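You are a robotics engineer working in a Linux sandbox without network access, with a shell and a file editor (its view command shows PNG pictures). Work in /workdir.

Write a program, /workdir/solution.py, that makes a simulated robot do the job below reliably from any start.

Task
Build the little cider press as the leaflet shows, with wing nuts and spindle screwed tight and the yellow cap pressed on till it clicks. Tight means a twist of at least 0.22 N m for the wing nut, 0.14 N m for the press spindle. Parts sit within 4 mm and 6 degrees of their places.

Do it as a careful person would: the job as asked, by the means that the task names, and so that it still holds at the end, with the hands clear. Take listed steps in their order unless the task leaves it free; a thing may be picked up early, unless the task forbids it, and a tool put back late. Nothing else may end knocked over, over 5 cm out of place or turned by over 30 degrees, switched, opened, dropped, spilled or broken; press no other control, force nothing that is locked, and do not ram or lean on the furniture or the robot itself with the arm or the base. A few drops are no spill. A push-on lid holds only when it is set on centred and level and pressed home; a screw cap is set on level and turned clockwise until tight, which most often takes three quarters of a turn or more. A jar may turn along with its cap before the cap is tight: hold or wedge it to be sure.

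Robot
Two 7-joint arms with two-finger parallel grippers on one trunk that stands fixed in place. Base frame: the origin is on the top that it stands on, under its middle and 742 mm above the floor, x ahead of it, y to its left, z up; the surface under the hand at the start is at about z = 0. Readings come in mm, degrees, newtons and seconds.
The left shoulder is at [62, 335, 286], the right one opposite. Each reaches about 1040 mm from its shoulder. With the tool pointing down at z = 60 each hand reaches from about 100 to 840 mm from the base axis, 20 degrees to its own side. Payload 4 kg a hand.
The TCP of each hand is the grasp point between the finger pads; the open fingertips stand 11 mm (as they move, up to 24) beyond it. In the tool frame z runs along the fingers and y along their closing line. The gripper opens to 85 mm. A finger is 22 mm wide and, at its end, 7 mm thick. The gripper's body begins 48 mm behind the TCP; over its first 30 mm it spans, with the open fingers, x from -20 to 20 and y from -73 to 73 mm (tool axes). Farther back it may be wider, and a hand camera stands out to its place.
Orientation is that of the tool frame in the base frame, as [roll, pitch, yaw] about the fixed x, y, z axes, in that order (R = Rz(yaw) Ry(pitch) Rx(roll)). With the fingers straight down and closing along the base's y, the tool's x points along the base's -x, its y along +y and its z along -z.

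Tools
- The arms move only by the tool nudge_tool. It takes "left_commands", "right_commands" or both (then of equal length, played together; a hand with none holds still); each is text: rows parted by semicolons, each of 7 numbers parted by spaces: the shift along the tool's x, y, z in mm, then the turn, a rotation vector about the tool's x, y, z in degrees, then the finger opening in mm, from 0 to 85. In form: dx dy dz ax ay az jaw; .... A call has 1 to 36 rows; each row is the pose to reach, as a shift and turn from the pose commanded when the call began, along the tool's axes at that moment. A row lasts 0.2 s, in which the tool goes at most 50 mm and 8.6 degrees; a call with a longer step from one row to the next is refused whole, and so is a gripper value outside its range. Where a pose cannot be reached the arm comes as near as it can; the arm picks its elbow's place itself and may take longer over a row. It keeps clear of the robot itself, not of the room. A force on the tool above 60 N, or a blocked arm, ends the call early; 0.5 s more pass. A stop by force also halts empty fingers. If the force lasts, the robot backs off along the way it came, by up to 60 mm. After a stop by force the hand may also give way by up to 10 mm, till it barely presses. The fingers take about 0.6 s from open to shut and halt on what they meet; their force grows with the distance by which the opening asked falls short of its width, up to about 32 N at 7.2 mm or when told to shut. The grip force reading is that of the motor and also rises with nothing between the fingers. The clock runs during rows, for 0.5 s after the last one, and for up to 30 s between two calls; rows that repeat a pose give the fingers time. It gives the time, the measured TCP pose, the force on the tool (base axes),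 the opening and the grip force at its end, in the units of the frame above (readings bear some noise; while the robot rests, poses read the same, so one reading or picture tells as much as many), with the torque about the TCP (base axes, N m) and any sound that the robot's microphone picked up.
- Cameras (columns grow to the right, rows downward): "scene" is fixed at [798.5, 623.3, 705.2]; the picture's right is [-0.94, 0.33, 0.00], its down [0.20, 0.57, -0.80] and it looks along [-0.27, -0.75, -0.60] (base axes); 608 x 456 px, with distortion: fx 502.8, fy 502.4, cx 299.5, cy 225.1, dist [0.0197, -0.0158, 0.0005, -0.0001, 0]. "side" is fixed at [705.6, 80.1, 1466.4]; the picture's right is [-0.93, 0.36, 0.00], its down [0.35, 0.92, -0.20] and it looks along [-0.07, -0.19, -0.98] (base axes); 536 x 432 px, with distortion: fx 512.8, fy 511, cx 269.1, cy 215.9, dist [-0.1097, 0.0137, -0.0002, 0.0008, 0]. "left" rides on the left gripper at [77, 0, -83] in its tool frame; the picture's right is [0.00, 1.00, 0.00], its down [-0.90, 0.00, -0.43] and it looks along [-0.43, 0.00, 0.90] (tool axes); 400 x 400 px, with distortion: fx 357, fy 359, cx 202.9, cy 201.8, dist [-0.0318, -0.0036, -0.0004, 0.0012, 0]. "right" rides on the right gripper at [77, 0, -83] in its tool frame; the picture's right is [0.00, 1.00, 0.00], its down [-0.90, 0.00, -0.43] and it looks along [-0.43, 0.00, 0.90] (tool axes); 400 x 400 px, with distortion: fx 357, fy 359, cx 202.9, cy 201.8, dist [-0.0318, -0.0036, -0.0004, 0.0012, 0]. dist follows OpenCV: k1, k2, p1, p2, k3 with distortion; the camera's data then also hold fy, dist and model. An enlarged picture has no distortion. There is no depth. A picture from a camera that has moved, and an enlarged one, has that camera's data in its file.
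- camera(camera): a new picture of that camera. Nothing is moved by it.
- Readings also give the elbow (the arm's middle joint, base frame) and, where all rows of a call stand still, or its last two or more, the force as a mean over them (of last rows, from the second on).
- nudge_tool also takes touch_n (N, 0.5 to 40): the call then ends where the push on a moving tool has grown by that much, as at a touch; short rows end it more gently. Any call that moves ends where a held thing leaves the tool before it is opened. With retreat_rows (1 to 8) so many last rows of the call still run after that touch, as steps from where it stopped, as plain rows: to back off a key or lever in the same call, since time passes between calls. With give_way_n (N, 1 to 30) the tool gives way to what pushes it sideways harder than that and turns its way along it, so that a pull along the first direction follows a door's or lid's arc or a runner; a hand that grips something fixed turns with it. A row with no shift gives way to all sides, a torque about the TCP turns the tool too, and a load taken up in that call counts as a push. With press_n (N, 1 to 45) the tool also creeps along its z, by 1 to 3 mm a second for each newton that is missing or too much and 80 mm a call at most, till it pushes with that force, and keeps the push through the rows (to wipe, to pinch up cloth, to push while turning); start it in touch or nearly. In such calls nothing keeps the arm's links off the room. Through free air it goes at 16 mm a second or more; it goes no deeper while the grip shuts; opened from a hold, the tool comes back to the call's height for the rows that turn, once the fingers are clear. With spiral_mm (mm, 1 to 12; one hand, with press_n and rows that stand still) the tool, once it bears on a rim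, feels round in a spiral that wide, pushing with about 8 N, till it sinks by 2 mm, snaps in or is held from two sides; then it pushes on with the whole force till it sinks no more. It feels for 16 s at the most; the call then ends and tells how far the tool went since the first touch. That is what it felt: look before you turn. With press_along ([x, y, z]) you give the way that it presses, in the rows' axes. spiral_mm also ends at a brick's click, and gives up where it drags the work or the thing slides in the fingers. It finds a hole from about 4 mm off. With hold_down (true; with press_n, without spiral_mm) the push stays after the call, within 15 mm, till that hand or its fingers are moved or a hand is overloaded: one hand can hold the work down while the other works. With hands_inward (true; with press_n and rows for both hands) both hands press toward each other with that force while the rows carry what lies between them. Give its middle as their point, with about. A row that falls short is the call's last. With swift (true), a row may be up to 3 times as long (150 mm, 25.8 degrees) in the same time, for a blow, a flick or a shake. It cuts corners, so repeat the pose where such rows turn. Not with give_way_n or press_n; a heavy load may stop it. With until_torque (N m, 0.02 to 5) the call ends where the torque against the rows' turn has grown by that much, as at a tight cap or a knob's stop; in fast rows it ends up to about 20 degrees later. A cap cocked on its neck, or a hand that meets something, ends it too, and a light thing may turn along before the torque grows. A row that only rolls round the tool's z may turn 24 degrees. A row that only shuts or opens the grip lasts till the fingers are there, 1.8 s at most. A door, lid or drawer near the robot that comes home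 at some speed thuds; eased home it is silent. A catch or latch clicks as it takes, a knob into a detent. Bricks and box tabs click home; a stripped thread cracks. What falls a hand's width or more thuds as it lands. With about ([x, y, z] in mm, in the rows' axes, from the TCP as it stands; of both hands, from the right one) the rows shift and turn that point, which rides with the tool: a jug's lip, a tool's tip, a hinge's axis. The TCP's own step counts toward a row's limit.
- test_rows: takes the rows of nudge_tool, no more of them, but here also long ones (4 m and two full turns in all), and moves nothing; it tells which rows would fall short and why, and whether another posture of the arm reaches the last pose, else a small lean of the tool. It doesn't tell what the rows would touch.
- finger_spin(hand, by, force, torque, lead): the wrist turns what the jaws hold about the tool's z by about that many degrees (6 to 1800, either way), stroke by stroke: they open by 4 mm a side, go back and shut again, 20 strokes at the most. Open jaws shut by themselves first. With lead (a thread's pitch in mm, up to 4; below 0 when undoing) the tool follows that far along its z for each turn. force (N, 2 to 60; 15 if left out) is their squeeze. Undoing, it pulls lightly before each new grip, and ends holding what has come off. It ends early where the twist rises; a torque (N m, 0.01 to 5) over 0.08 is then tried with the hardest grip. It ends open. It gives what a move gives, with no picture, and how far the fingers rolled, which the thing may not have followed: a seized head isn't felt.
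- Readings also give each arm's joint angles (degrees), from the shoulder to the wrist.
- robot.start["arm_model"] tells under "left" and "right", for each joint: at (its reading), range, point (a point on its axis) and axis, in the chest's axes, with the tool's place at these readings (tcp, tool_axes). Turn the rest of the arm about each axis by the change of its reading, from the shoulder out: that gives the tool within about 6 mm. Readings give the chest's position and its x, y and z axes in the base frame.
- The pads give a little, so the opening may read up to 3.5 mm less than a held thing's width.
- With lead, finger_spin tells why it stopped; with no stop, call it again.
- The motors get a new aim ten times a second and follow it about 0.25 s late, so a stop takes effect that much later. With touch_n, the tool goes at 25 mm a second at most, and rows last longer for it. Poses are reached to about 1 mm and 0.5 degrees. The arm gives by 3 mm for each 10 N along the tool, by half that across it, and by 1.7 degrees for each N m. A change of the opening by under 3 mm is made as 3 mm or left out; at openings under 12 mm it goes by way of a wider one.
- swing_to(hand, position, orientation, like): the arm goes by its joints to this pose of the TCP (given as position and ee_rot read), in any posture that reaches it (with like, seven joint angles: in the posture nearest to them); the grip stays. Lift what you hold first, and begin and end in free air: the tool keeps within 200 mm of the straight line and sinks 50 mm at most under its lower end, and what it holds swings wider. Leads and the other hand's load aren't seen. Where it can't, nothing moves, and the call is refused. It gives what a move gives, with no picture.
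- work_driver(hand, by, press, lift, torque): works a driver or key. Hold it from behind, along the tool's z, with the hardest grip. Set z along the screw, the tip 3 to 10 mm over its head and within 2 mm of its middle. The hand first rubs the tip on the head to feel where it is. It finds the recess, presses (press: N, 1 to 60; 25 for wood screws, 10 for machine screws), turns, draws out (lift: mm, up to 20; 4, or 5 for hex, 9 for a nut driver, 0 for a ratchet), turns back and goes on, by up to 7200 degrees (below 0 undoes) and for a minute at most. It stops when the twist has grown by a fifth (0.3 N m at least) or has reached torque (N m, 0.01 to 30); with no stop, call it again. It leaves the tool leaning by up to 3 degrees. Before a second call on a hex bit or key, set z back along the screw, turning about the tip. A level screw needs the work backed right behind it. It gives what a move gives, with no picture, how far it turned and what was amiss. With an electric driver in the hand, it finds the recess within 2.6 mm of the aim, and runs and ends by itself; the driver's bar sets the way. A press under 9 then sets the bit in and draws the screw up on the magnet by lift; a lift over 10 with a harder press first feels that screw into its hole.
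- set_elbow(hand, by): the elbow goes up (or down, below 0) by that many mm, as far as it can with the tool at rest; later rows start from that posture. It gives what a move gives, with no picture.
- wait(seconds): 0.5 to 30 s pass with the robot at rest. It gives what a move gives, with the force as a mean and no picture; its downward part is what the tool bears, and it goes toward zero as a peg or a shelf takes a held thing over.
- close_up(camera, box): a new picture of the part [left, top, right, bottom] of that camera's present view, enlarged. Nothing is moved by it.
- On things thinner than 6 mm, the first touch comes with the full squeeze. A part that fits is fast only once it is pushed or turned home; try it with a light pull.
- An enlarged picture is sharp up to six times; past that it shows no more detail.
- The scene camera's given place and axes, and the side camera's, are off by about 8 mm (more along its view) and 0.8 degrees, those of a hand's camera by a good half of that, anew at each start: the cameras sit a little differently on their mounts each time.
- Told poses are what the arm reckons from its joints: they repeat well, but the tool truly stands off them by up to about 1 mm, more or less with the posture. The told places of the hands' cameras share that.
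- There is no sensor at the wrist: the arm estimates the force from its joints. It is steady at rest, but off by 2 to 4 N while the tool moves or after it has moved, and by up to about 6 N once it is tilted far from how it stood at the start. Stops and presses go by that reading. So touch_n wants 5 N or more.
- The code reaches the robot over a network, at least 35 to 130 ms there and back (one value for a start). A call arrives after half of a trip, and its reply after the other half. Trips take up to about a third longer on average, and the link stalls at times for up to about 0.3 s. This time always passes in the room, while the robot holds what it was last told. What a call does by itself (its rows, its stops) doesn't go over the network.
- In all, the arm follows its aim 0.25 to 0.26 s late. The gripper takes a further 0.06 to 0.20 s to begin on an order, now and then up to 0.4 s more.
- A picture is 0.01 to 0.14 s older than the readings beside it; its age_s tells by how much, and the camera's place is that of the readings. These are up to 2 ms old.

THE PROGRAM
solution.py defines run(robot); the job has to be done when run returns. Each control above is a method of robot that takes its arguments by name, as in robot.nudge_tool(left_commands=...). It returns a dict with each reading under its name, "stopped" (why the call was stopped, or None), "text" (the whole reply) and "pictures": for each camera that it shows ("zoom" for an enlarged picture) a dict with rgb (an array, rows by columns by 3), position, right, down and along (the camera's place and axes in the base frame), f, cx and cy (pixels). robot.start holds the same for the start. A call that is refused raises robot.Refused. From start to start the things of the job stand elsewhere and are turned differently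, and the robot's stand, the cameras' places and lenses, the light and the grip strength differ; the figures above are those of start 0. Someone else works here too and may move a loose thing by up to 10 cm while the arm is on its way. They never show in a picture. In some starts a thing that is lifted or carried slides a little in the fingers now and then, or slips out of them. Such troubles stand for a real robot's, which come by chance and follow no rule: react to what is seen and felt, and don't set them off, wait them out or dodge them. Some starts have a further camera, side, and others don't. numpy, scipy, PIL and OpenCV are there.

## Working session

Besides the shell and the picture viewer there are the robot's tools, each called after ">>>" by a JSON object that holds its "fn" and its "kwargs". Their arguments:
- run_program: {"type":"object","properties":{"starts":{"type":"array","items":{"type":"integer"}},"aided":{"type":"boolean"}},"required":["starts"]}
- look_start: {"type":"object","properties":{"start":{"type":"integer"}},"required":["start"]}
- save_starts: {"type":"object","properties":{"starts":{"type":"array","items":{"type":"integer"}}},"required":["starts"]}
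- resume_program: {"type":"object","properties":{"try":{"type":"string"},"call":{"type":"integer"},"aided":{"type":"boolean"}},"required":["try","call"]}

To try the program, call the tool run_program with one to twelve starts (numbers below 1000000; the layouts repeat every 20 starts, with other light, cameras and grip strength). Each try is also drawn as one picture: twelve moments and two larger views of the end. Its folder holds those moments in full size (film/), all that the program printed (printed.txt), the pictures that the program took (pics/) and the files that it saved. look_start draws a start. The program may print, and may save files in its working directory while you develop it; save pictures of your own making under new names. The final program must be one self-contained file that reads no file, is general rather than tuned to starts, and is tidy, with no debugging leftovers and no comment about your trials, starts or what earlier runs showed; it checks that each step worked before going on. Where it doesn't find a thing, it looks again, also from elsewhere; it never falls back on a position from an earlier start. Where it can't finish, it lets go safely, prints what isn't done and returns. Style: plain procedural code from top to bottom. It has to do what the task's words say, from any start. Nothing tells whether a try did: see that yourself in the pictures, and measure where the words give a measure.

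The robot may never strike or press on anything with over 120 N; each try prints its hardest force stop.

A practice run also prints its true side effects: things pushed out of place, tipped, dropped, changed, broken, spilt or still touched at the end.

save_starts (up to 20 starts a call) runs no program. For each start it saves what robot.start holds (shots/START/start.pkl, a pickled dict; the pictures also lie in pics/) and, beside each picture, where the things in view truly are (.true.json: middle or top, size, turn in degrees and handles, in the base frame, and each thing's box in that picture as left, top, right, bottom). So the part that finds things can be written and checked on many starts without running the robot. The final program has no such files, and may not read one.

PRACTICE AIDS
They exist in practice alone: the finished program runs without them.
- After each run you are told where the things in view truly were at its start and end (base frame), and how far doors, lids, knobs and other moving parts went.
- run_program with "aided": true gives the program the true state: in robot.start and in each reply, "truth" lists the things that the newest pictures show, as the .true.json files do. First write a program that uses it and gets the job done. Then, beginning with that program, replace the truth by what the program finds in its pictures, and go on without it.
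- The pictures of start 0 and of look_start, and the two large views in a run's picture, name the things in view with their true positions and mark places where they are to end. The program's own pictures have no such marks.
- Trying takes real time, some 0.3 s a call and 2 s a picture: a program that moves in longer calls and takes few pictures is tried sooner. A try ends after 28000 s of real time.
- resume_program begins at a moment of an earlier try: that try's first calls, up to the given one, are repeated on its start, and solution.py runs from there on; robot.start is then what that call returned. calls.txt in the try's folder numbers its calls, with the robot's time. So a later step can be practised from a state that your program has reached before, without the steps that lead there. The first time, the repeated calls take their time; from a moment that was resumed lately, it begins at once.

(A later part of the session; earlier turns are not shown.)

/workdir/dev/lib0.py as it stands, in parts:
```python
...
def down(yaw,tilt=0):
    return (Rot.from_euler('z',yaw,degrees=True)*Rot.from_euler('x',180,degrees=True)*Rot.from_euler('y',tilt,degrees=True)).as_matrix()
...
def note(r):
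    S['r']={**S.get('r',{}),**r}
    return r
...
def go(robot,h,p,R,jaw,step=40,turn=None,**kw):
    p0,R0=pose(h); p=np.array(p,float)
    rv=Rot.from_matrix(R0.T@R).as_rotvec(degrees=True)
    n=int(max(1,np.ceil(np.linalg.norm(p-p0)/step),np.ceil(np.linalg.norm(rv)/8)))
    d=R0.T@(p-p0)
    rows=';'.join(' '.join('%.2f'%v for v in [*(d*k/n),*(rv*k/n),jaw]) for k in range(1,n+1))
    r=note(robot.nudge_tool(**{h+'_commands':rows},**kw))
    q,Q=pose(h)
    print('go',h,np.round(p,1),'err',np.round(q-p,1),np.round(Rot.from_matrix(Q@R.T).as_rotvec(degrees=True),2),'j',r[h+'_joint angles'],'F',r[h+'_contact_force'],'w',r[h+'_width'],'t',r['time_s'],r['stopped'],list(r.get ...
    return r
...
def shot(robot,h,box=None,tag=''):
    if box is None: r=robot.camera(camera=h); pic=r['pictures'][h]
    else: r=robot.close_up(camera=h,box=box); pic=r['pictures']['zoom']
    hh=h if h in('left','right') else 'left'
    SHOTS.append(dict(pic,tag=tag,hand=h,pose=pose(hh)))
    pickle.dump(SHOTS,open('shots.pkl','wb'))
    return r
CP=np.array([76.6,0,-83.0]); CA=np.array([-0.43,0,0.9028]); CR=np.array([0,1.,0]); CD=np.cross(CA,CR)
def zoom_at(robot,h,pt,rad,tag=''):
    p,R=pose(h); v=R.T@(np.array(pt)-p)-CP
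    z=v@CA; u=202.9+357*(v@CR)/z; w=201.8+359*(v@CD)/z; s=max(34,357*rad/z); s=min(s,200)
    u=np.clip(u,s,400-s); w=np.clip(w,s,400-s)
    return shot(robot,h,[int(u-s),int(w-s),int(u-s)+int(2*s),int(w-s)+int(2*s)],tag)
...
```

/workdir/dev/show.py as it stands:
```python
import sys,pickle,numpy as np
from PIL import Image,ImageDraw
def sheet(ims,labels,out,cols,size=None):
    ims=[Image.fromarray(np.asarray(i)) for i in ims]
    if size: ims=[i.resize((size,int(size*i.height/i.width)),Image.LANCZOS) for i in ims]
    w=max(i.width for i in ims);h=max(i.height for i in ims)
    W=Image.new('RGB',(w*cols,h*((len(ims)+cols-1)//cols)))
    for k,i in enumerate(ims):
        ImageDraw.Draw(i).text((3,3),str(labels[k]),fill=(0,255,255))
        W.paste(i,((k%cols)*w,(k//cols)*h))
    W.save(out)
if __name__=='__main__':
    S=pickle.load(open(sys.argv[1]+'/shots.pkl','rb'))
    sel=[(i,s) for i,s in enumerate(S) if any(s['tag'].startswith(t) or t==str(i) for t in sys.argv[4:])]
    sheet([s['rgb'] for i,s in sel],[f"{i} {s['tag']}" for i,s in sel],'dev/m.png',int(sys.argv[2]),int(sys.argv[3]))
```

View /workdir/dev/m.png

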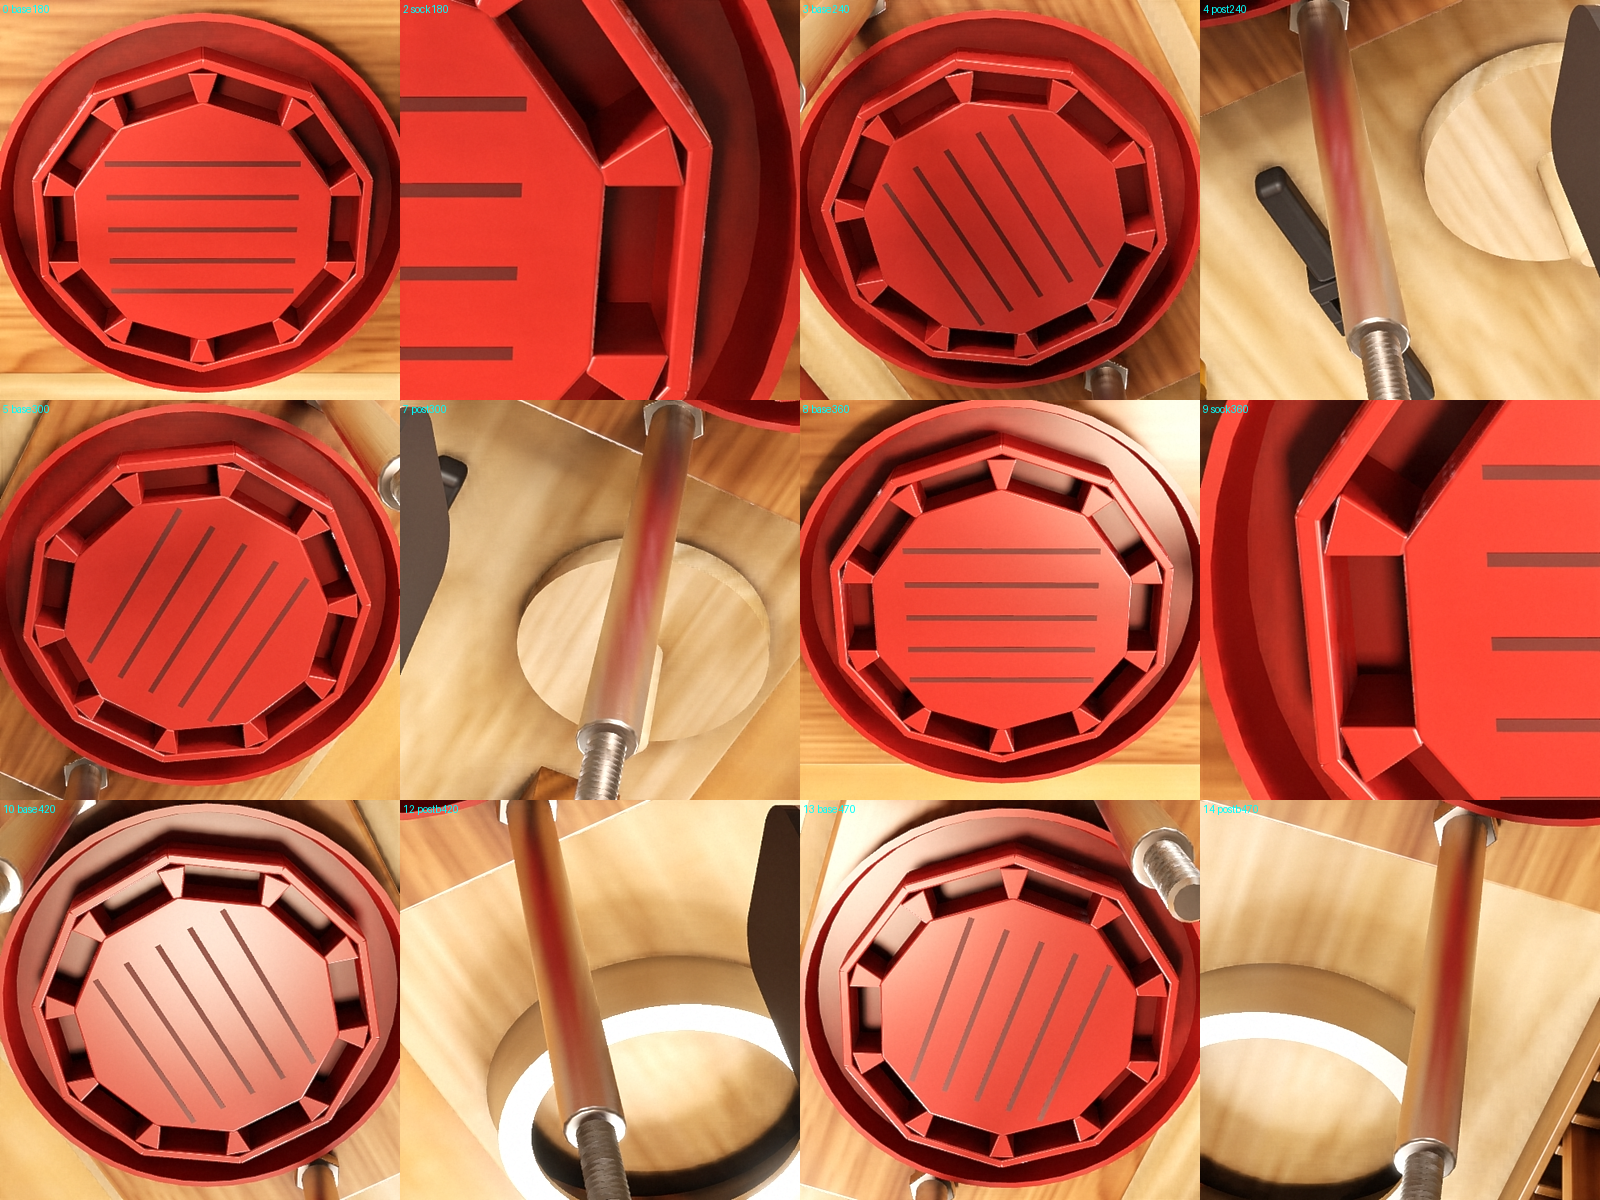

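```bash
cd /workdir; python3 dev/show.py runs/004_start0 4 0 hoop rack stave plate block; cp dev/m.png dev/m2.png; python3 dev/show.py runs/004_start0 4 0 nut spindle handle cap
```

```text
(no output)
```

View /workdir/dev/m2.png

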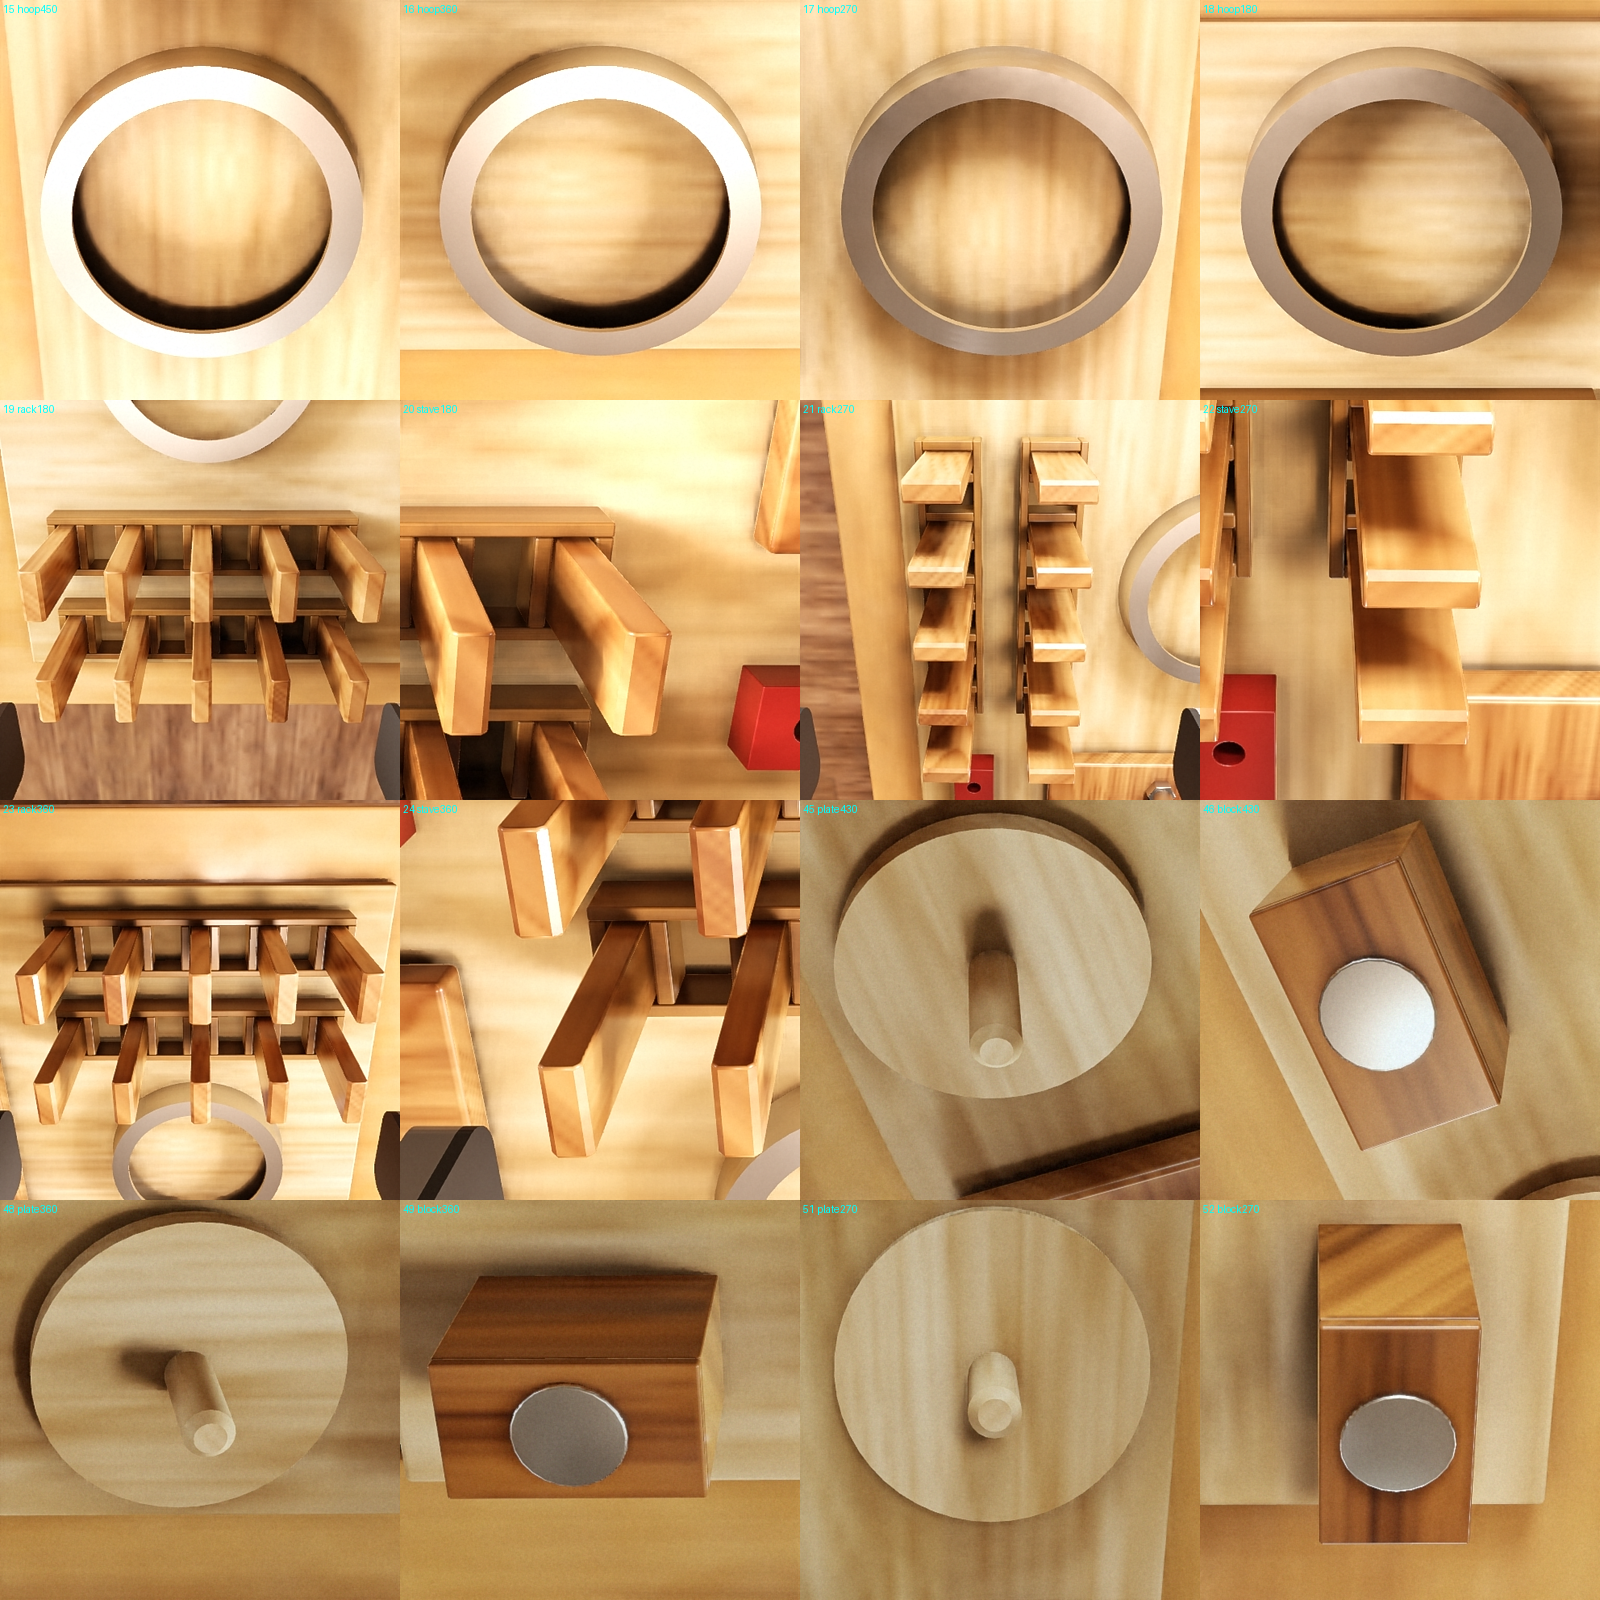

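View /workdir/dev/m.png

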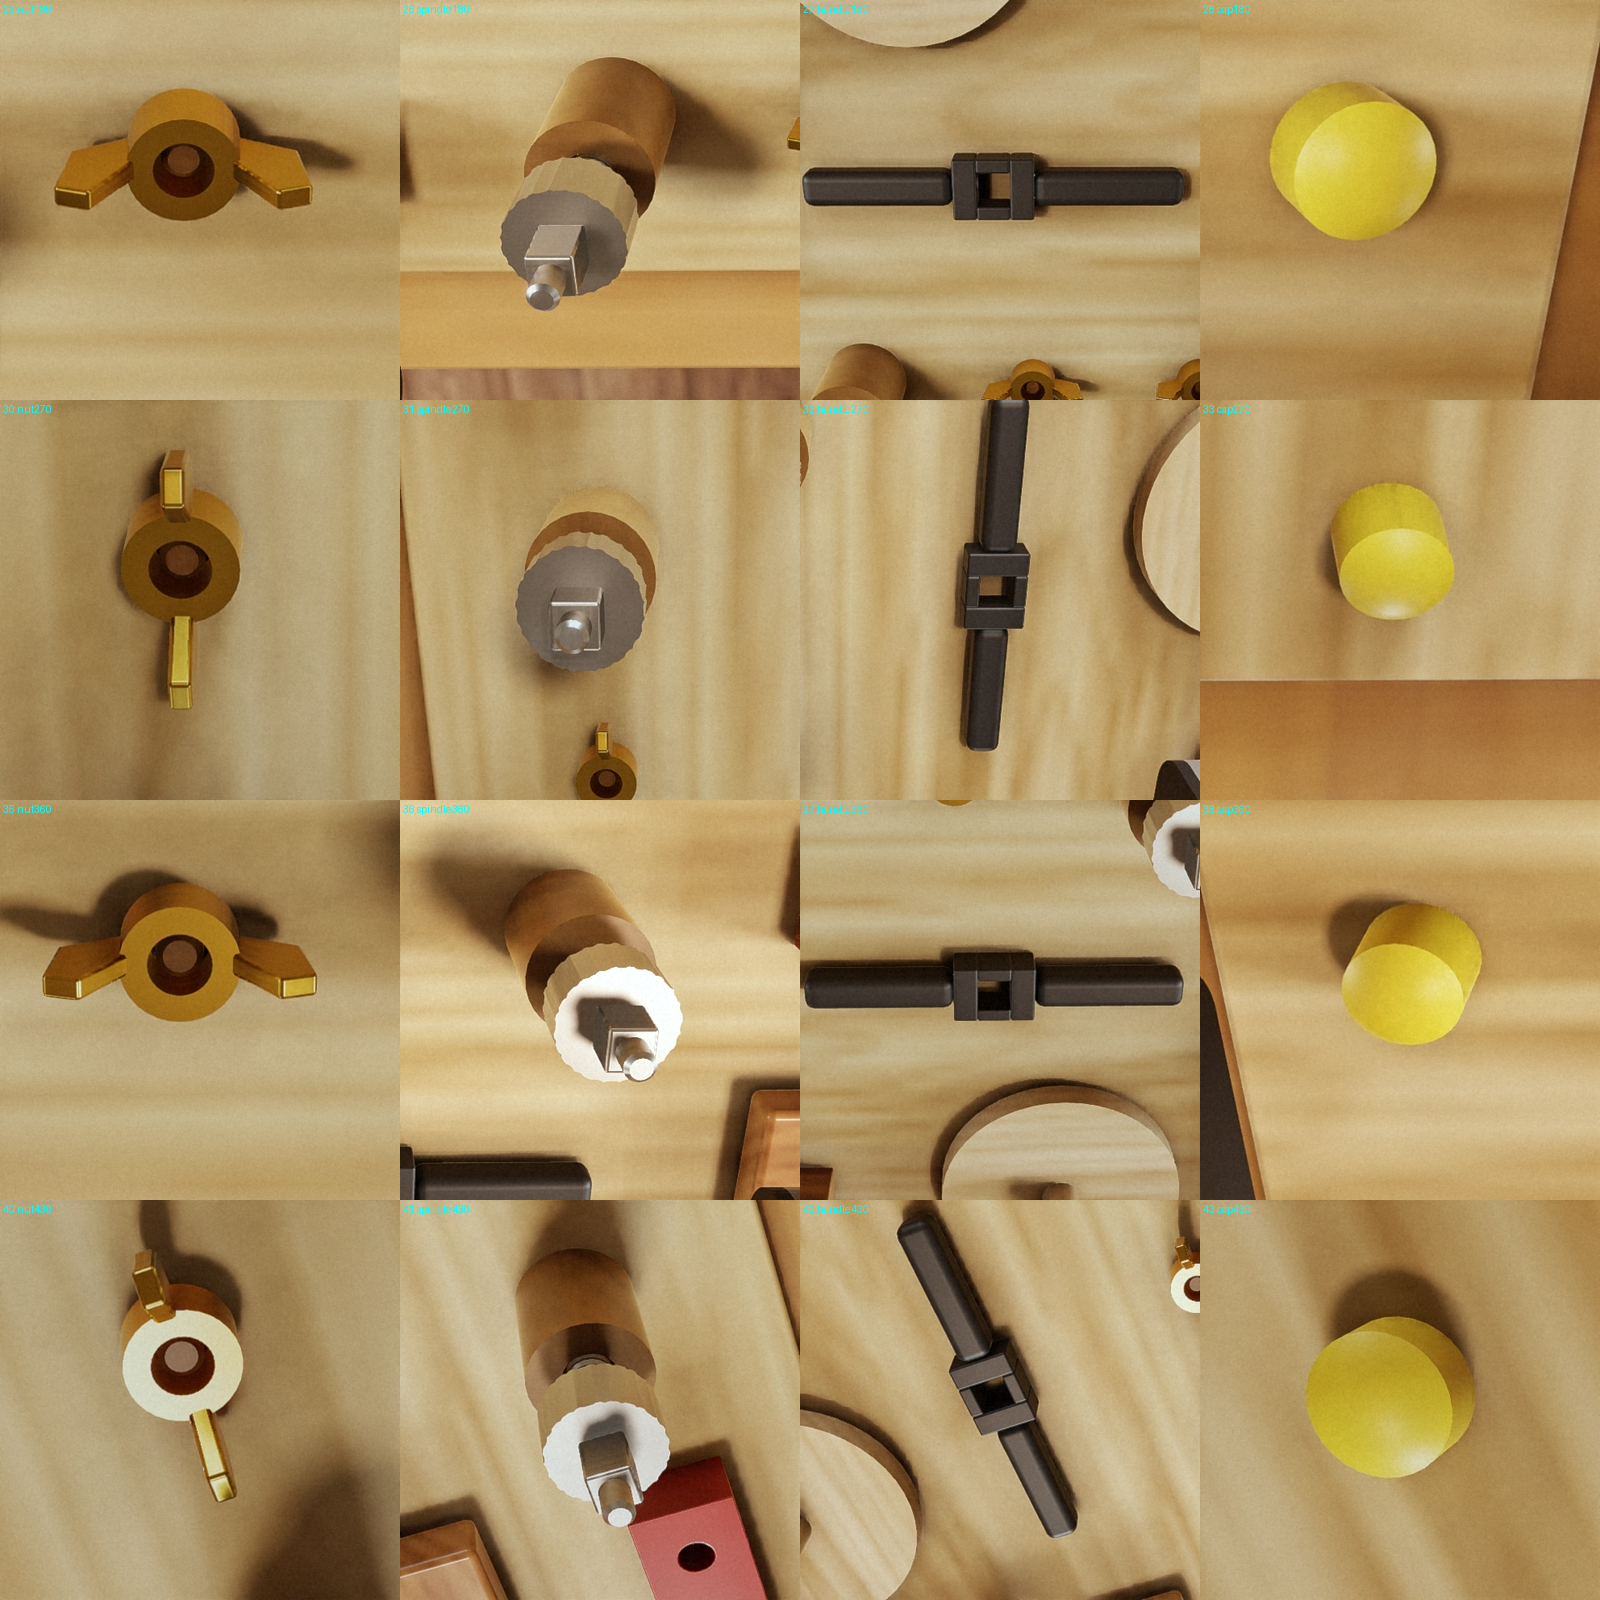

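```bash
cd /workdir; cat > dev/vis0.py <<'E'
import numpy as np, cv2, pickle
from scipy.spatial.transform import Rotation as Rot
from scipy.optimize import least_squares
np.set_printoptions(suppress=True,precision=2,linewidth=170)
def mkview(s):
    C=np.array([s['right'],s['down'],s['along']]); U,_,V=np.linalg.svd(C)
    return dict(at=np.array(s['position'],float),axes=U@V,f=s['f'],c=np.array([s['cx'],s['cy']]),rgb=s['rgb'],img=cv2.GaussianBlur(s['rgb'].astype(np.float32),(0,0),0.7),hand=s.get('hand'),tag=s.get('tag'))
def corrected(v,m):
    w=dict(v); w['at']=v['at']+m[:3]@v['axes']; w['axes']=Rot.from_rotvec(m[3:6],degrees=True).as_matrix()@v['axes']
    if len(m)>6: w['f']=v['f']*(1+m[6]/100)
    if len(m)>7: w['c']=v['c']+m[7]
    return w
def project(v,P):
    q=(P-v['at'])@v['axes'].T
    return v['f']*q[...,:2]/q[...,2:]+v['c']
def onplane(v,uv,z):
    d=np.c_[(np.atleast_2d(uv)-v['c'])/v['f'],np.ones(len(np.atleast_2d(uv)))]@v['axes']
    return v['at']+d*((z-v['at'][2])/d[:,2:])
def seg(a,b,n=8,trim=.08):
    a=np.array(a,float);b=np.array(b,float);t=np.linspace(trim,1-trim,n)[:,None]
    return np.c_[a+(b-a)*t,np.tile((b-a)/np.linalg.norm(b-a),(n,1))]
def ring(r,z,n=48,x=0,y=0,a0=0,a1=360):
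    a=np.radians(a0+(a1-a0)*(np.arange(n)+.5)/n)
    return np.c_[x+r*np.cos(a),y+r*np.sin(a),0*a+z,-np.sin(a),np.cos(a),0*a]
def rect(l,w,z,n=8,m=4,x=0,y=0):
    c=[[x+l/2,y+w/2,z],[x-l/2,y+w/2,z],[x-l/2,y-w/2,z],[x+l/2,y-w/2,z]]
    return np.vstack([seg(c[i],c[(i+1)%4],m if i%2 else n,.2 if i%2 else .08) for i in range(4)])
def placed(E,x,y,yaw,z=0):
    R=Rot.from_euler('z',yaw,degrees=True).as_matrix()
    return np.c_[E[:,:3]@R.T+[x,y,z],E[:,3:]@R.T]
def sides(v,x,y,r,z0,z1,n=6):
    d=v['at'][:2]-[x,y];D=np.linalg.norm(d);a=np.arctan2(d[1],d[0]);b=np.arccos(r/D)
    return np.vstack([seg([x+r*np.cos(t),y+r*np.sin(t),z0],[x+r*np.cos(t),y+r*np.sin(t),z1],n) for t in(a+b,a-b)])
def near(v,x,y,r,z,n=16,span=80,far=False):
    d=v['at'][:2]-[x,y];a=np.degrees(np.arctan2(d[1],d[0]))+180*far
    return ring(r,z,n,x,y,a-span,a+span)
def find_edges(v,E,reach):
    uv=project(v,E[:,:3]);t=project(v,E[:,:3]+.1*E[:,3:])-uv;t/=np.linalg.norm(t,axis=1)[:,None];n=np.c_[-t[:,1],t[:,0]]
    k=np.arange(-reach-1,reach+1.01,.5)
    prof=0
    for s in(-2,-1,0,1,2):
        q=(uv[:,None]+n[:,None]*k[None,:,None]+s*t[:,None]).astype(np.float32)
        prof=prof+cv2.remap(v['img'],q[...,0],q[...,1],cv2.INTER_LINEAR,borderMode=cv2.BORDER_REPLICATE)/5
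    g=np.linalg.norm(prof[:,2:]-prof[:,:-2],axis=2);k=k[1:-1]
    pk=(g[:,1:-1]>=g[:,:-2])&(g[:,1:-1]>=g[:,2:])
    i=np.argmax(np.sqrt(g[:,1:-1])*pk*np.exp(-.5*(k[1:-1]/(.7*reach))**2),axis=1)+1;j=np.arange(len(i))
    a,b,c=g[j,i-1],g[j,i],g[j,i+1];off=k[i]+.5*np.clip(.5*(a-c)/(a-2*b+c-1e-6),-1,1)
    h,w=v['img'].shape[:2];ok=(uv[:,0]>3)&(uv[:,0]<w-4)&(uv[:,1]>3)&(uv[:,1]<h-4)&(b>3)
    return uv+n*off[:,None],n,ok
def fit(views,model,x0,reaches=(12,8,5,3,3),free=None):
    names=list(x0);free=free or names;X=dict(x0)
    def full(z): 
        Y=dict(X);Y.update(zip(free,z));return Y
    for reach in reaches:
        obs=[find_edges(*model(X,v),reach) for v in views]
        def res(z):
            Y=full(z);out=[]
            for v,(q,n,ok) in zip(views,obs):
                w,E=model(Y,v);out.append((((project(w,E[:,:3])-q)*n).sum(1))[ok])
            return np.concatenate(out)
        s=least_squares(res,[X[k] for k in free],loss='cauchy',f_scale=max(.5,reach/6),diff_step=1e-5,x_scale='jac',max_nfev=25);X=full(s.x)
    print('median px',np.median(abs(s.fun)).round(2),len(s.fun),{k:round(float(X[k]),2) for k in free})
    return X
def draw(v,E,scale=1):
    im=cv2.resize(v['rgb'],None,fx=scale,fy=scale,interpolation=cv2.INTER_CUBIC)
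    for p in project(v,E[:,:3]): cv2.circle(im,tuple(np.round((p+.5)*scale-.5).astype(int).tolist()),1,(0,255,255),-1)
    return im
def mount(X,h): return np.array([X[h[0]+k] for k in('x','y','z','a','b','c','f','o')])
E
cat > dev/f1.py <<'E'
import sys; sys.path.insert(0,'dev')
from vis0 import *; from show import sheet
S=[mkview(s) for s in pickle.load(open('runs/004_start0/shots.pkl','rb'))]
v=S[0]
for z in (45,50,55):
    print(z,onplane(v,np.array([[105,164],[301,163],[112,291],[293,291],[109,230],[297,230],[202,103],[202,340],[202,60],[202,14],[202,391]]),z)[:,:2].T)
v=S[8]
for z in (45,50,55):
    print(z,onplane(v,np.array([[103,151],[300,151],[110,280],[293,280],[107,218],[297,218]]),z)[:,:2].T)
E
python3 dev/f1.py
```

```text
45 [[ 436.61  436.38  499.16  499.43  467.95  468.2   409.77  526.11  391.82  373.52  555.84]
 [-187.65 -104.79 -187.72 -105.24 -187.53 -104.93 -146.61 -146.75 -146.59 -146.57 -146.79]]
50 [[ 434.54  434.31  496.11  496.37  465.39  465.63  408.12  522.64  390.45  372.44  551.9 ]
 [-187.02 -105.46 -187.09 -105.9  -186.9  -105.6  -146.63 -146.77 -146.61 -146.59 -146.8 ]]
55 [[ 432.47  432.25  493.06  493.31  462.83  463.06  406.47  519.16  389.09  371.36  547.95]
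 [-186.39 -106.14 -186.46 -106.57 -186.27 -106.28 -146.64 -146.78 -146.62 -146.6  -146.81]]
45 [[ 472.98  472.82  410.08  409.96  441.5   441.36]
 [-103.82 -186.57 -103.55 -186.49 -103.85 -186.81]]
50 [[ 474.99  474.83  413.08  412.96  444.01  443.87]
 [-104.49 -185.93 -104.23 -185.86 -104.51 -186.17]]
55 [[ 477.    476.84  416.07  415.96  446.51  446.37]
 [-105.15 -185.3  -104.9  -185.22 -105.18 -185.53]]
```

```bash
cd /workdir; cat > dev/f2.py <<'E'
import sys; sys.path.insert(0,'dev')
from vis0 import *; from show import sheet
S=[mkview(s) for s in pickle.load(open('runs/004_start0/shots.pkl','rb'))]
X=dict(bx=455,by=-145,byaw=90,zf=58,L=80,pit=15,w=2.4,hro=75.5,hri=60,hz=35,hx=430,hy=-435,ap=54,apo=69,rz=46,rr=88,rri=84,mx=615,my=-145)
for h in 'rl':
    for k in('x','y','z','a','b','c','f','o'): X[h+k]=0.
# first guess of the mount from the stripe centres
def deca(ap,z,half):
    return np.vstack([placed(seg([ap,-half,z],[ap,half,z],5),0,0,36*k) for k in range(10)])
def model(X,v,stage=1):
    w=corrected(v,mount(X,v['hand']));E=[]
    if v['tag'][:4] in('base','sock') or v['tag'][:3]=='all':
        B=[rect(X['L'],X['w'],X['zf'],8,1,0,k*X['pit']) for k in range(-2,3)]
        if stage>1: B+=[deca(X['ap'],X['zf'],14)]
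        E.append(placed(np.vstack(B),X['bx'],X['by'],X['byaw']))
    if v['tag'][:4]=='hoop':
        E+=[ring(X['hro'],X['hz'],48,X['hx'],X['hy']),near(w,X['hx'],X['hy'],X['hri'],X['hz'],16)]
    if v['tag'][:3]=='all':
        E.append(placed(rect(256,34,32,16,4),X['mx'],X['my'],90))
    return w,np.vstack(E)
V=[v for v in S if v['tag'][:4] in('base','hoop')]
pts={0:[[105,164],[301,163],[112,291],[293,291]],8:[[103,151],[300,151],[110,280],[293,280]],15:[[202,66],[202,357],[41,212],[363,212]]}
from scipy.optimize import least_squares
def r0(z):
    m=np.r_[z[:6],0,0];o=[]
    for i,sg in((0,1),(8,-1)):
        P=np.array([[-30,-z[9],0],[-30,z[9],0],[30,-z[9],0],[30,z[9],0]])*[sg,sg,1]*[z[10]/15,1,1]+z[6:9]
        o+=list((project(corrected(S[i],m),P)-pts[i]).ravel())
    return np.r_[o,z[:3]/4,z[3:6]/.4]
z=least_squares(r0,[0,0,0,0,0,0,455,-145,58,40,15]).x;print(z)
X.update(zip(['rx','ry','rz','ra','rb','rc','bx','by','zf'],z[:9]));X['L']=2*z[9];X['pit']=z[10]
X['rz']=z[2]
fr=['rx','ry','rz','ra','rb','rc','bx','by','byaw','zf','L','pit','w']
X=fit([v for v in V if v['tag'][0]=='b'],model,X,(3,3,2),[f for f in fr if f!='rz'])
X=fit(V,model,X,(10,6,3),['hx','hy','hro','hri','hz'])
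V=[v for v in S if v['tag'][:4] in('base','hoop','sock') or v['tag'][:3]=='all']
X['hz']=35
X=fit(V,model,X,(3,3,2,2),fr+['hx','hy','hro','hri','mx','my'])
X=fit(V,model,X,(2,2),fr+['hx','hy','hro','hri','mx','my','rf','ro'])
pickle.dump(X,open('dev/X.pkl','wb'))
sheet([draw(*model(X,v)) for v in V[:8]],[v['tag'] for v in V],'dev/m.png',4)
E
python3 dev/f2.py
```

```text
[   0.16    0.      0.      0.01   -0.08    0.07  454.53 -145.82   71.28   37.96   14.42]
median px 0.2 540 {'rx': -61.04, 'ry': 80.48, 'ra': -0.59, 'rb': -16.71, 'rc': 35.5, 'bx': 453.56, 'by': -145.29, 'byaw': 129.04, 'zf': 199.95, 'L': 51.37, 'pit': 9.61, 'w': 1.59}
median px 0.21 580 {'hx': 429.4, 'hy': -434.82, 'hro': 75.69, 'hri': 58.44, 'hz': 35.08}
median px 0.19 943 {'rx': -64.6, 'ry': 83.11, 'rz': -11.62, 'ra': -0.59, 'rb': -16.99, 'rc': 35.91, 'bx': 453.62, 'by': -145.27, 'byaw': 129.55, 'zf': 203.19, 'L': 53.43, 'pit': 10.02, 'w': 1.66, 'hx': 429.5, 'hy': -435.28, 'hro': 77.85, 'hri': 60.5, 'mx': 620.77, 'my': -146.6}
median px 0.21 950 {'rx': -65.52, 'ry': 83.86, 'rz': -12.66, 'ra': -0.7, 'rb': -17.14, 'rc': 36.01, 'bx': 453.63, 'by': -145.28, 'byaw': 129.71, 'zf': 203.14, 'L': 53.45, 'pit': 10.04, 'w': 1.68, 'hx': 430.02, 'hy': -435.39, 'hro': 77.89, 'hri': 60.74, 'mx': 621.93, 'my': -146.82, 'rf': 0.42, 'ro': -0.33}
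```

View /workdir/dev/m.png

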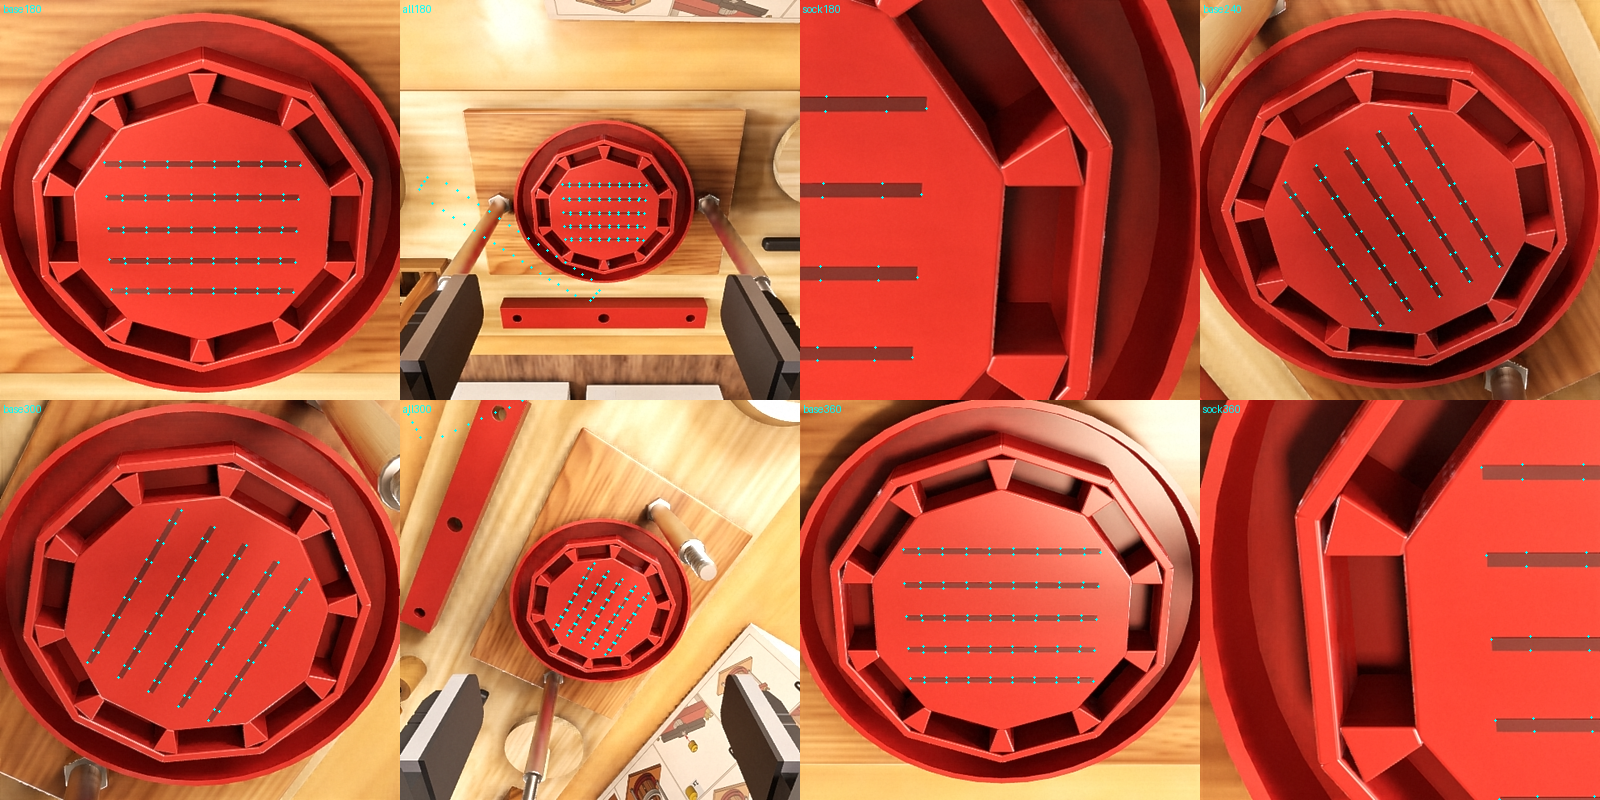

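```bash
cd /workdir; python3 - <<'E'
s=open('dev/vis0.py').read()
s=s.replace("            return np.concatenate(out)\n","            out.append(np.array([Y[k]/(4 if k[1] in 'xyz' else .5)*.3 for k in free if len(k)==2 and k[0] in 'rl' and k[1] in 'xyzabcfo']))\n            return np.concatenate(out)\n")
s=s.replace("diff_step=1e-5,","")
open('dev/vis0.py','w').write(s)
E
cat > dev/f2.py <<'E'
import sys; sys.path.insert(0,'dev')
from vis0 import *; from show import sheet
S=[mkview(s) for s in pickle.load(open('runs/004_start0/shots.pkl','rb'))]
S3=[mkview(s) for s in pickle.load(open('runs/003_start0/shots.pkl','rb'))][1:]
for v in S3: v['tag']='all'
X=dict(bx=453.6,by=-145.3,byaw=90,zf=71,L=76,pit=14.4,w=2.4,hro=75.5,hri=59,hz=35,hx=430,hy=-435,ap=54,mx=615,my=-145,myaw=90)
for h in 'rl':
    for k in('x','y','z','a','b','c','f','o'): X[h+k]=0.
def model(X,v):
    w=corrected(v,mount(X,v['hand']));E=[]
    if v['tag'][:4] in('base','sock') or v['tag'][:3]=='all':
        B=[rect(X['L'],X['w'],X['zf'],8,1,0,k*X['pit']) for k in range(-2,3)]
        E.append(placed(np.vstack(B),X['bx'],X['by'],X['byaw']))
    if v['tag'][:4]=='hoop':
        E+=[ring(X['hro'],X['hz'],48,X['hx'],X['hy']),near(w,X['hx'],X['hy'],X['hri'],X['hz'],16)]
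    if v['tag'][:3]=='all':
        E.append(placed(rect(255,33,32,16,4),X['mx'],X['my'],X['myaw']))
    return w,np.vstack(E)
fr=['rx','ry','rz','ra','rb','rc','bx','by','byaw','zf','L','pit','w']
V=[v for v in S if v['tag'][:4] in('base','hoop')]
X=fit(V,model,X,(4,3,2),['bx','by','zf','L','pit','w','hx','hy','hri','rx','ry'])
V=[v for v in S+S3 if v['tag'][:4] in('base','hoop','sock') or v['tag'][:3]=='all']
X=fit(V,model,X,(4,4,3,3,2,2),fr+['hx','hy','hri','mx','my','myaw'])
X=fit(V,model,X,(2,2),fr+['hx','hy','hro','hri','mx','my','myaw'])
X2=fit(V,model,X,(2,2),fr+['hx','hy','hro','hri','mx','my','myaw','rf','ro'])
pickle.dump(X,open('dev/X.pkl','wb'))
V=[v for v in V if v['tag'][:3]=='all']
sheet([draw(*model(X,v)) for v in V[:8]],[v['tag'] for v in V],'dev/m.png',4)
E
python3 dev/f2.py
```

```text
median px 0.39 523 {'bx': 453.92, 'by': -145.5, 'zf': 70.59, 'L': 75.11, 'pit': 14.33, 'w': 2.24, 'hx': 429.97, 'hy': -435.26, 'hri': 57.81, 'rx': -0.18, 'ry': -0.5}
median px 0.24 1950 {'rx': 0.06, 'ry': 0.75, 'rz': -9.32, 'ra': -0.7, 'rb': -0.17, 'rc': 0.24, 'bx': 454.83, 'by': -146.2, 'byaw': 90.13, 'zf': 63.48, 'L': 79.91, 'pit': 15.0, 'w': 2.45, 'hx': 430.08, 'hy': -436.64, 'hri': 56.01, 'mx': 616.57, 'my': -143.12, 'myaw': 90.25}
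median px 0.24 1959 {'rx': 0.18, 'ry': 0.52, 'rz': -8.46, 'ra': -0.72, 'rb': -0.15, 'rc': 0.25, 'bx': 454.83, 'by': -146.2, 'byaw': 90.14, 'zf': 62.75, 'L': 79.85, 'pit': 14.99, 'w': 2.45, 'hx': 430.07, 'hy': -436.64, 'hro': 74.88, 'hri': 56.1, 'mx': 616.22, 'my': -143.59, 'myaw': 90.23}
median px 0.21 1972 {'rx': -0.14, 'ry': -0.7, 'rz': -13.2, 'ra': -0.58, 'rb': -0.19, 'rc': 0.25, 'bx': 454.83, 'by': -146.17, 'byaw': 90.16, 'zf': 61.64, 'L': 79.79, 'pit': 14.96, 'w': 2.44, 'hx': 430.07, 'hy': -436.7, 'hro': 73.89, 'hri': 56.33, 'mx': 615.4, 'my': -144.86, 'myaw': 90.2, 'rf': 1.98, 'ro': -0.09}
```

```bash
cd /workdir; cat > dev/e3.py <<'E'
def aim2(robot,h,pt,yaw,dist,tilt,side,off=(0,0,0)):
    R=down(yaw,tilt)@Rot.from_euler('x',side,degrees=True).as_matrix(); p=np.array(pt)-R@(CP+dist*CA)+off
    return go(robot,h,p,R,85)
def run(robot):
    note(robot.start)
    go(robot,'left',[543,300,340],down(180),85)
    B=[455,-145,62]
    go(robot,'right',[490,-250,320],down(180),85)
    for h in('right','left'):
        for yaw,dist,tilt,side in ((180,370,0,0),(180,370,24,0),(180,420,-14,0),(225,400,0,20),(270,400,20,0),(270,430,-10,0),(320,400,0,-20),(360,380,22,0),(360,440,-16,0)):
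            aim2(robot,h,B,yaw,dist,tilt,side)
            zoom_at(robot,h,B,80,f'base{yaw}_{tilt}')
            shot(robot,h,[0,0,400,400],f'all{yaw}_{tilt}')
            if tilt<0:
                zoom_at(robot,h,[455,-145+108,190],40,f'post{yaw}')
                zoom_at(robot,h,[455,-145-108,190],40,f'postb{yaw}')
        if h=='right':
            go(robot,'right',[480,-450,330],down(300),85)
            go(robot,'left',[500,0,340],down(180),85)
    for yaw,tilt in ((360,-28),(270,-28),(180,-28)):
        aim2(robot,'left',[560,150,20],yaw,420 if yaw!=180 else 380,tilt if yaw!=180 else -12,0)
        zoom_at(robot,'left',[605,130,25],30,f'nut{yaw}')
        zoom_at(robot,'left',[605,55,55],55,f'spindle{yaw}')
        zoom_at(robot,'left',[515,250,20],30,f'cap{yaw}')
        zoom_at(robot,'left',[515,115,20],40,f'handle{yaw}')
        zoom_at(robot,'left',[410,85,35],65,f'plate{yaw}')
E
cat dev/lib0.py dev/e3.py > solution.py; python3 - <<'E'
import sys; sys.path.insert(0,'/workdir/dev')
from lib0 import *
for yaw,dist,tilt,side in ((180,370,0,0),(180,370,24,0),(180,420,-14,0),(225,400,0,20),(270,400,20,0),(270,430,-10,0),(320,400,0,-20),(360,380,22,0),(360,440,-16,0)):
    R=down(yaw,tilt)@Rot.from_euler('x',side,degrees=True).as_matrix(); p=np.array([455,-145,62])-R@(CP+dist*CA); print(yaw,tilt,p.round(),(p+R@CP).round(),(R@CA).round(2))
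for yaw,tilt in ((360,-28),(270,-28),(180,-12)):
    R=down(yaw,tilt); p=np.array([560,150,20])-R@(CP+420*CA);print(yaw,tilt,p.round(),(p+R@CP).round(),(R@CA).round(2))
E
```

```text
180 0 [ 372. -145.  313.] [ 296. -145.  396.] [ 0.43  0.   -0.9 ]
180 24 [ 482. -145.  325.] [ 446. -145.  432.] [ 0.03  0.   -1.  ]
180 -14 [ 282. -145.  324.] [ 188. -145.  386.] [ 0.64  0.   -0.77]
225 0 [ 320. -145.  323.] [ 246. -179.  401.] [ 0.52  0.09 -0.85]
270 20 [ 455. -140.  356.] [ 455. -183.  460.] [-0.   0.1 -1. ]
270 -10 [ 455. -305.  344.] [ 455. -395.  412.] [-0.    0.58 -0.81]
320 0 [ 589. -133.  323.] [ 666. -161.  401.] [-0.53  0.04 -0.85]
360 22 [ 438. -145.  336.] [ 478. -145.  441.] [-0.06 -0.   -1.  ]
360 -16 [ 650. -145.  333.] [ 746. -145.  392.] [-0.66  0.   -0.75]
360 -28 [791. 150. 233.] [897. 150. 270.] [-0.8  0.  -0.6]
270 -28 [560. -81. 233.] [ 560. -187.  270.] [ 0.   0.8 -0.6]
180 -12 [397. 150. 288.] [305. 150. 353.] [ 0.61  0.   -0.79]
```

```bash
cd /workdir; sed -i 's/(180,420,-14,0),//; s/for yaw,tilt in ((360,-28),(270,-28),(180,-28))/for yaw,tilt in ((330,-15),(280,-25),(180,-28))/' dev/e3.py; sed -i "s/    print('go',h/    if S.get('v') or r['stopped'] or np.linalg.norm(q-p)>3: print('go',h/" dev/lib0.py; cat dev/lib0.py dev/e3.py > solution.py
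```

```text
(no output)
```

>>> {"fn": "run_program", "kwargs": {"starts": [0]}}

```text
start 0: the program ran to its end; ended at 61 s after 78 calls; force stops 0; side effects: none; picture: runs/005_start0/film.png
truly, at the start (base frame, mm): oak stave middle [627.0, -530.0, 65.0], turned 90.0 degrees; oak stave middle [627.0, -484.0, 65.0], turned 90.0 degrees; oak stave middle [627.0, -438.0, 65.0], turned 90.0 degrees; oak stave middle [627.0, -392.0, 65.0], turned 90.0 degrees; oak stave middle [627.0, -346.0, 65.0], turned 90.0 degrees; oak stave middle [559.0, -530.0, 65.0], turned 90.0 degrees; oak stave middle [559.0, -484.0, 65.0], turned 90.0 degrees; oak stave middle [559.0, -438.0, 65.0], turned 90.0 degrees; oak stave middle [559.0, -392.0, 65.0], turned 90.0 degrees; oak stave middle [559.0, -346.0, 65.0], turned 90.0 degrees; steel hoop middle [430.0, -435.0, 24.0], turned 90.0 degrees; pressing plate middle [410.0, 85.0, 41.0], turned 90.0 degrees; pressing block middle [395.0, 220.0, 40.0], turned 90.0 degrees; cross beam middle [615.0, -145.0, 22.0], turned 90.0 degrees; press handle middle [515.0, 115.0, 19.0], turned 90.0 degrees; wing nut middle [605.0, 130.0, 24.0], turned 90.0 degrees
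truly, at the end (base frame, mm): oak stave middle [627.0, -530.0, 65.0], turned 90.0 degrees; oak stave middle [627.0, -484.0, 65.0], turned 90.0 degrees; oak stave middle [627.0, -438.0, 65.0], turned 90.0 degrees; oak stave middle [627.0, -392.0, 65.0], turned 90.0 degrees; oak stave middle [627.0, -346.0, 65.0], turned 90.0 degrees; oak stave middle [559.0, -530.0, 65.0], turned 90.0 degrees; oak stave middle [559.0, -484.0, 65.0], turned 90.0 degrees; oak stave middle [559.0, -438.0, 65.0], turned 90.0 degrees; oak stave middle [559.0, -392.0, 65.0], turned 90.0 degrees; oak stave middle [559.0, -346.0, 65.0], turned 90.0 degrees; steel hoop middle [430.0, -435.0, 24.0], turned 90.0 degrees; pressing plate middle [410.0, 85.0, 41.0], turned 90.0 degrees; pressing block middle [395.0, 220.0, 40.0], turned 90.0 degrees; cross beam middle [615.0, -145.0, 22.0], turned 90.0 degrees; press handle middle [515.0, 115.0, 19.0], turned 90.0 degrees; wing nut middle [605.0, 130.0, 24.0], turned 90.0 degrees
go right [ 481.7 -145.   324.9] err [-8.7 -0.3 -2.5] [ 0.37 -1.6   0.04] j [44.4, 44.0, 61.3, 58.6, -36.2, 117.4, -175.1] F [3.0, 0.9, -2.0] w 85.1 t 6.9 None []
go right [ 589.2 -133.5  323.3] err [-15.1 -20.1   2. ] [ 1.97 -1.7  -6.  ] j [25.0, 49.6, 10.8, 29.1, -0.5, 117.5, -62.9] F [2.2, 0.3, -1.5] w 85.1 t 17.3 None []
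go right [ 649.9 -145.   333. ] err [-35.5   0.5  -0.9] [ 0.12 -6.4   0.38] j [16.2, 52.8, -3.8, 19.4, -0.1, 117.0, -18.5] F [2.1, 0.6, -1.1] w 85.1 t 22.3 None []
go left [ 481.7 -145.   324.9] err [-48.4   0.4  -5.5] [ -0.49 -10.8   -0.04] j [44.8, 57.4, -16.6, 13.7, 3.3, 117.5, 126.7] F [-0.9, -0.9, 2.0] w 85.1 t 30.8 None []
go left [ 455.  -304.7  343.8] err [ 0.5 97.4  7.2] [-18.    -0.29  -0.1 ] j [51.8, 56.0, 6.5, 8.2, -11.1, 109.5, 37.4] F [-1.0, -0.7, 1.3] w 85.1 t 37.5 None []
go left [ 589.2 -133.5  323.3] err [-128.2  -70.    25.6] [  1.43 -21.23 -46.04] j [50.6, 58.8, 6.1, 2.1, -11.9, 113.2, 35.0] F [0.0, -1.1, 0.4] w 85.1 t 38.7 None []
go left [ 649.9 -145.   333. ] err [-124.    -0.2    1. ] [ 1.00e-01 -2.22e+01 -1.00e-02] j [48.2, 59.6, 22.7, 2.6, -17.1, 113.8, -44.9] F [0.3, -1.1, 0.5] w 85.1 t 44.2 None []
go left [713.4  61.4 279.2] err [-172.7 -187.4   49.4] [ -5.12 -19.01  27.2 ] j [45.3, 60.1, 16.2, 2.6, -12.1, 114.2, -40.4] F [-0.3, -1.3, 0.7] w 85.1 t 49.0 None []
go left [598.1 -66.1 244.5] err [-53.7 -54.2  75. ] [-20.21 -22.68  68.78] j [44.6, 61.4, 21.1, 1.1, -17.3, 115.5, -33.2] F [-1.7, -0.6, 1.0] w 85.1 t 55.1 None []
```

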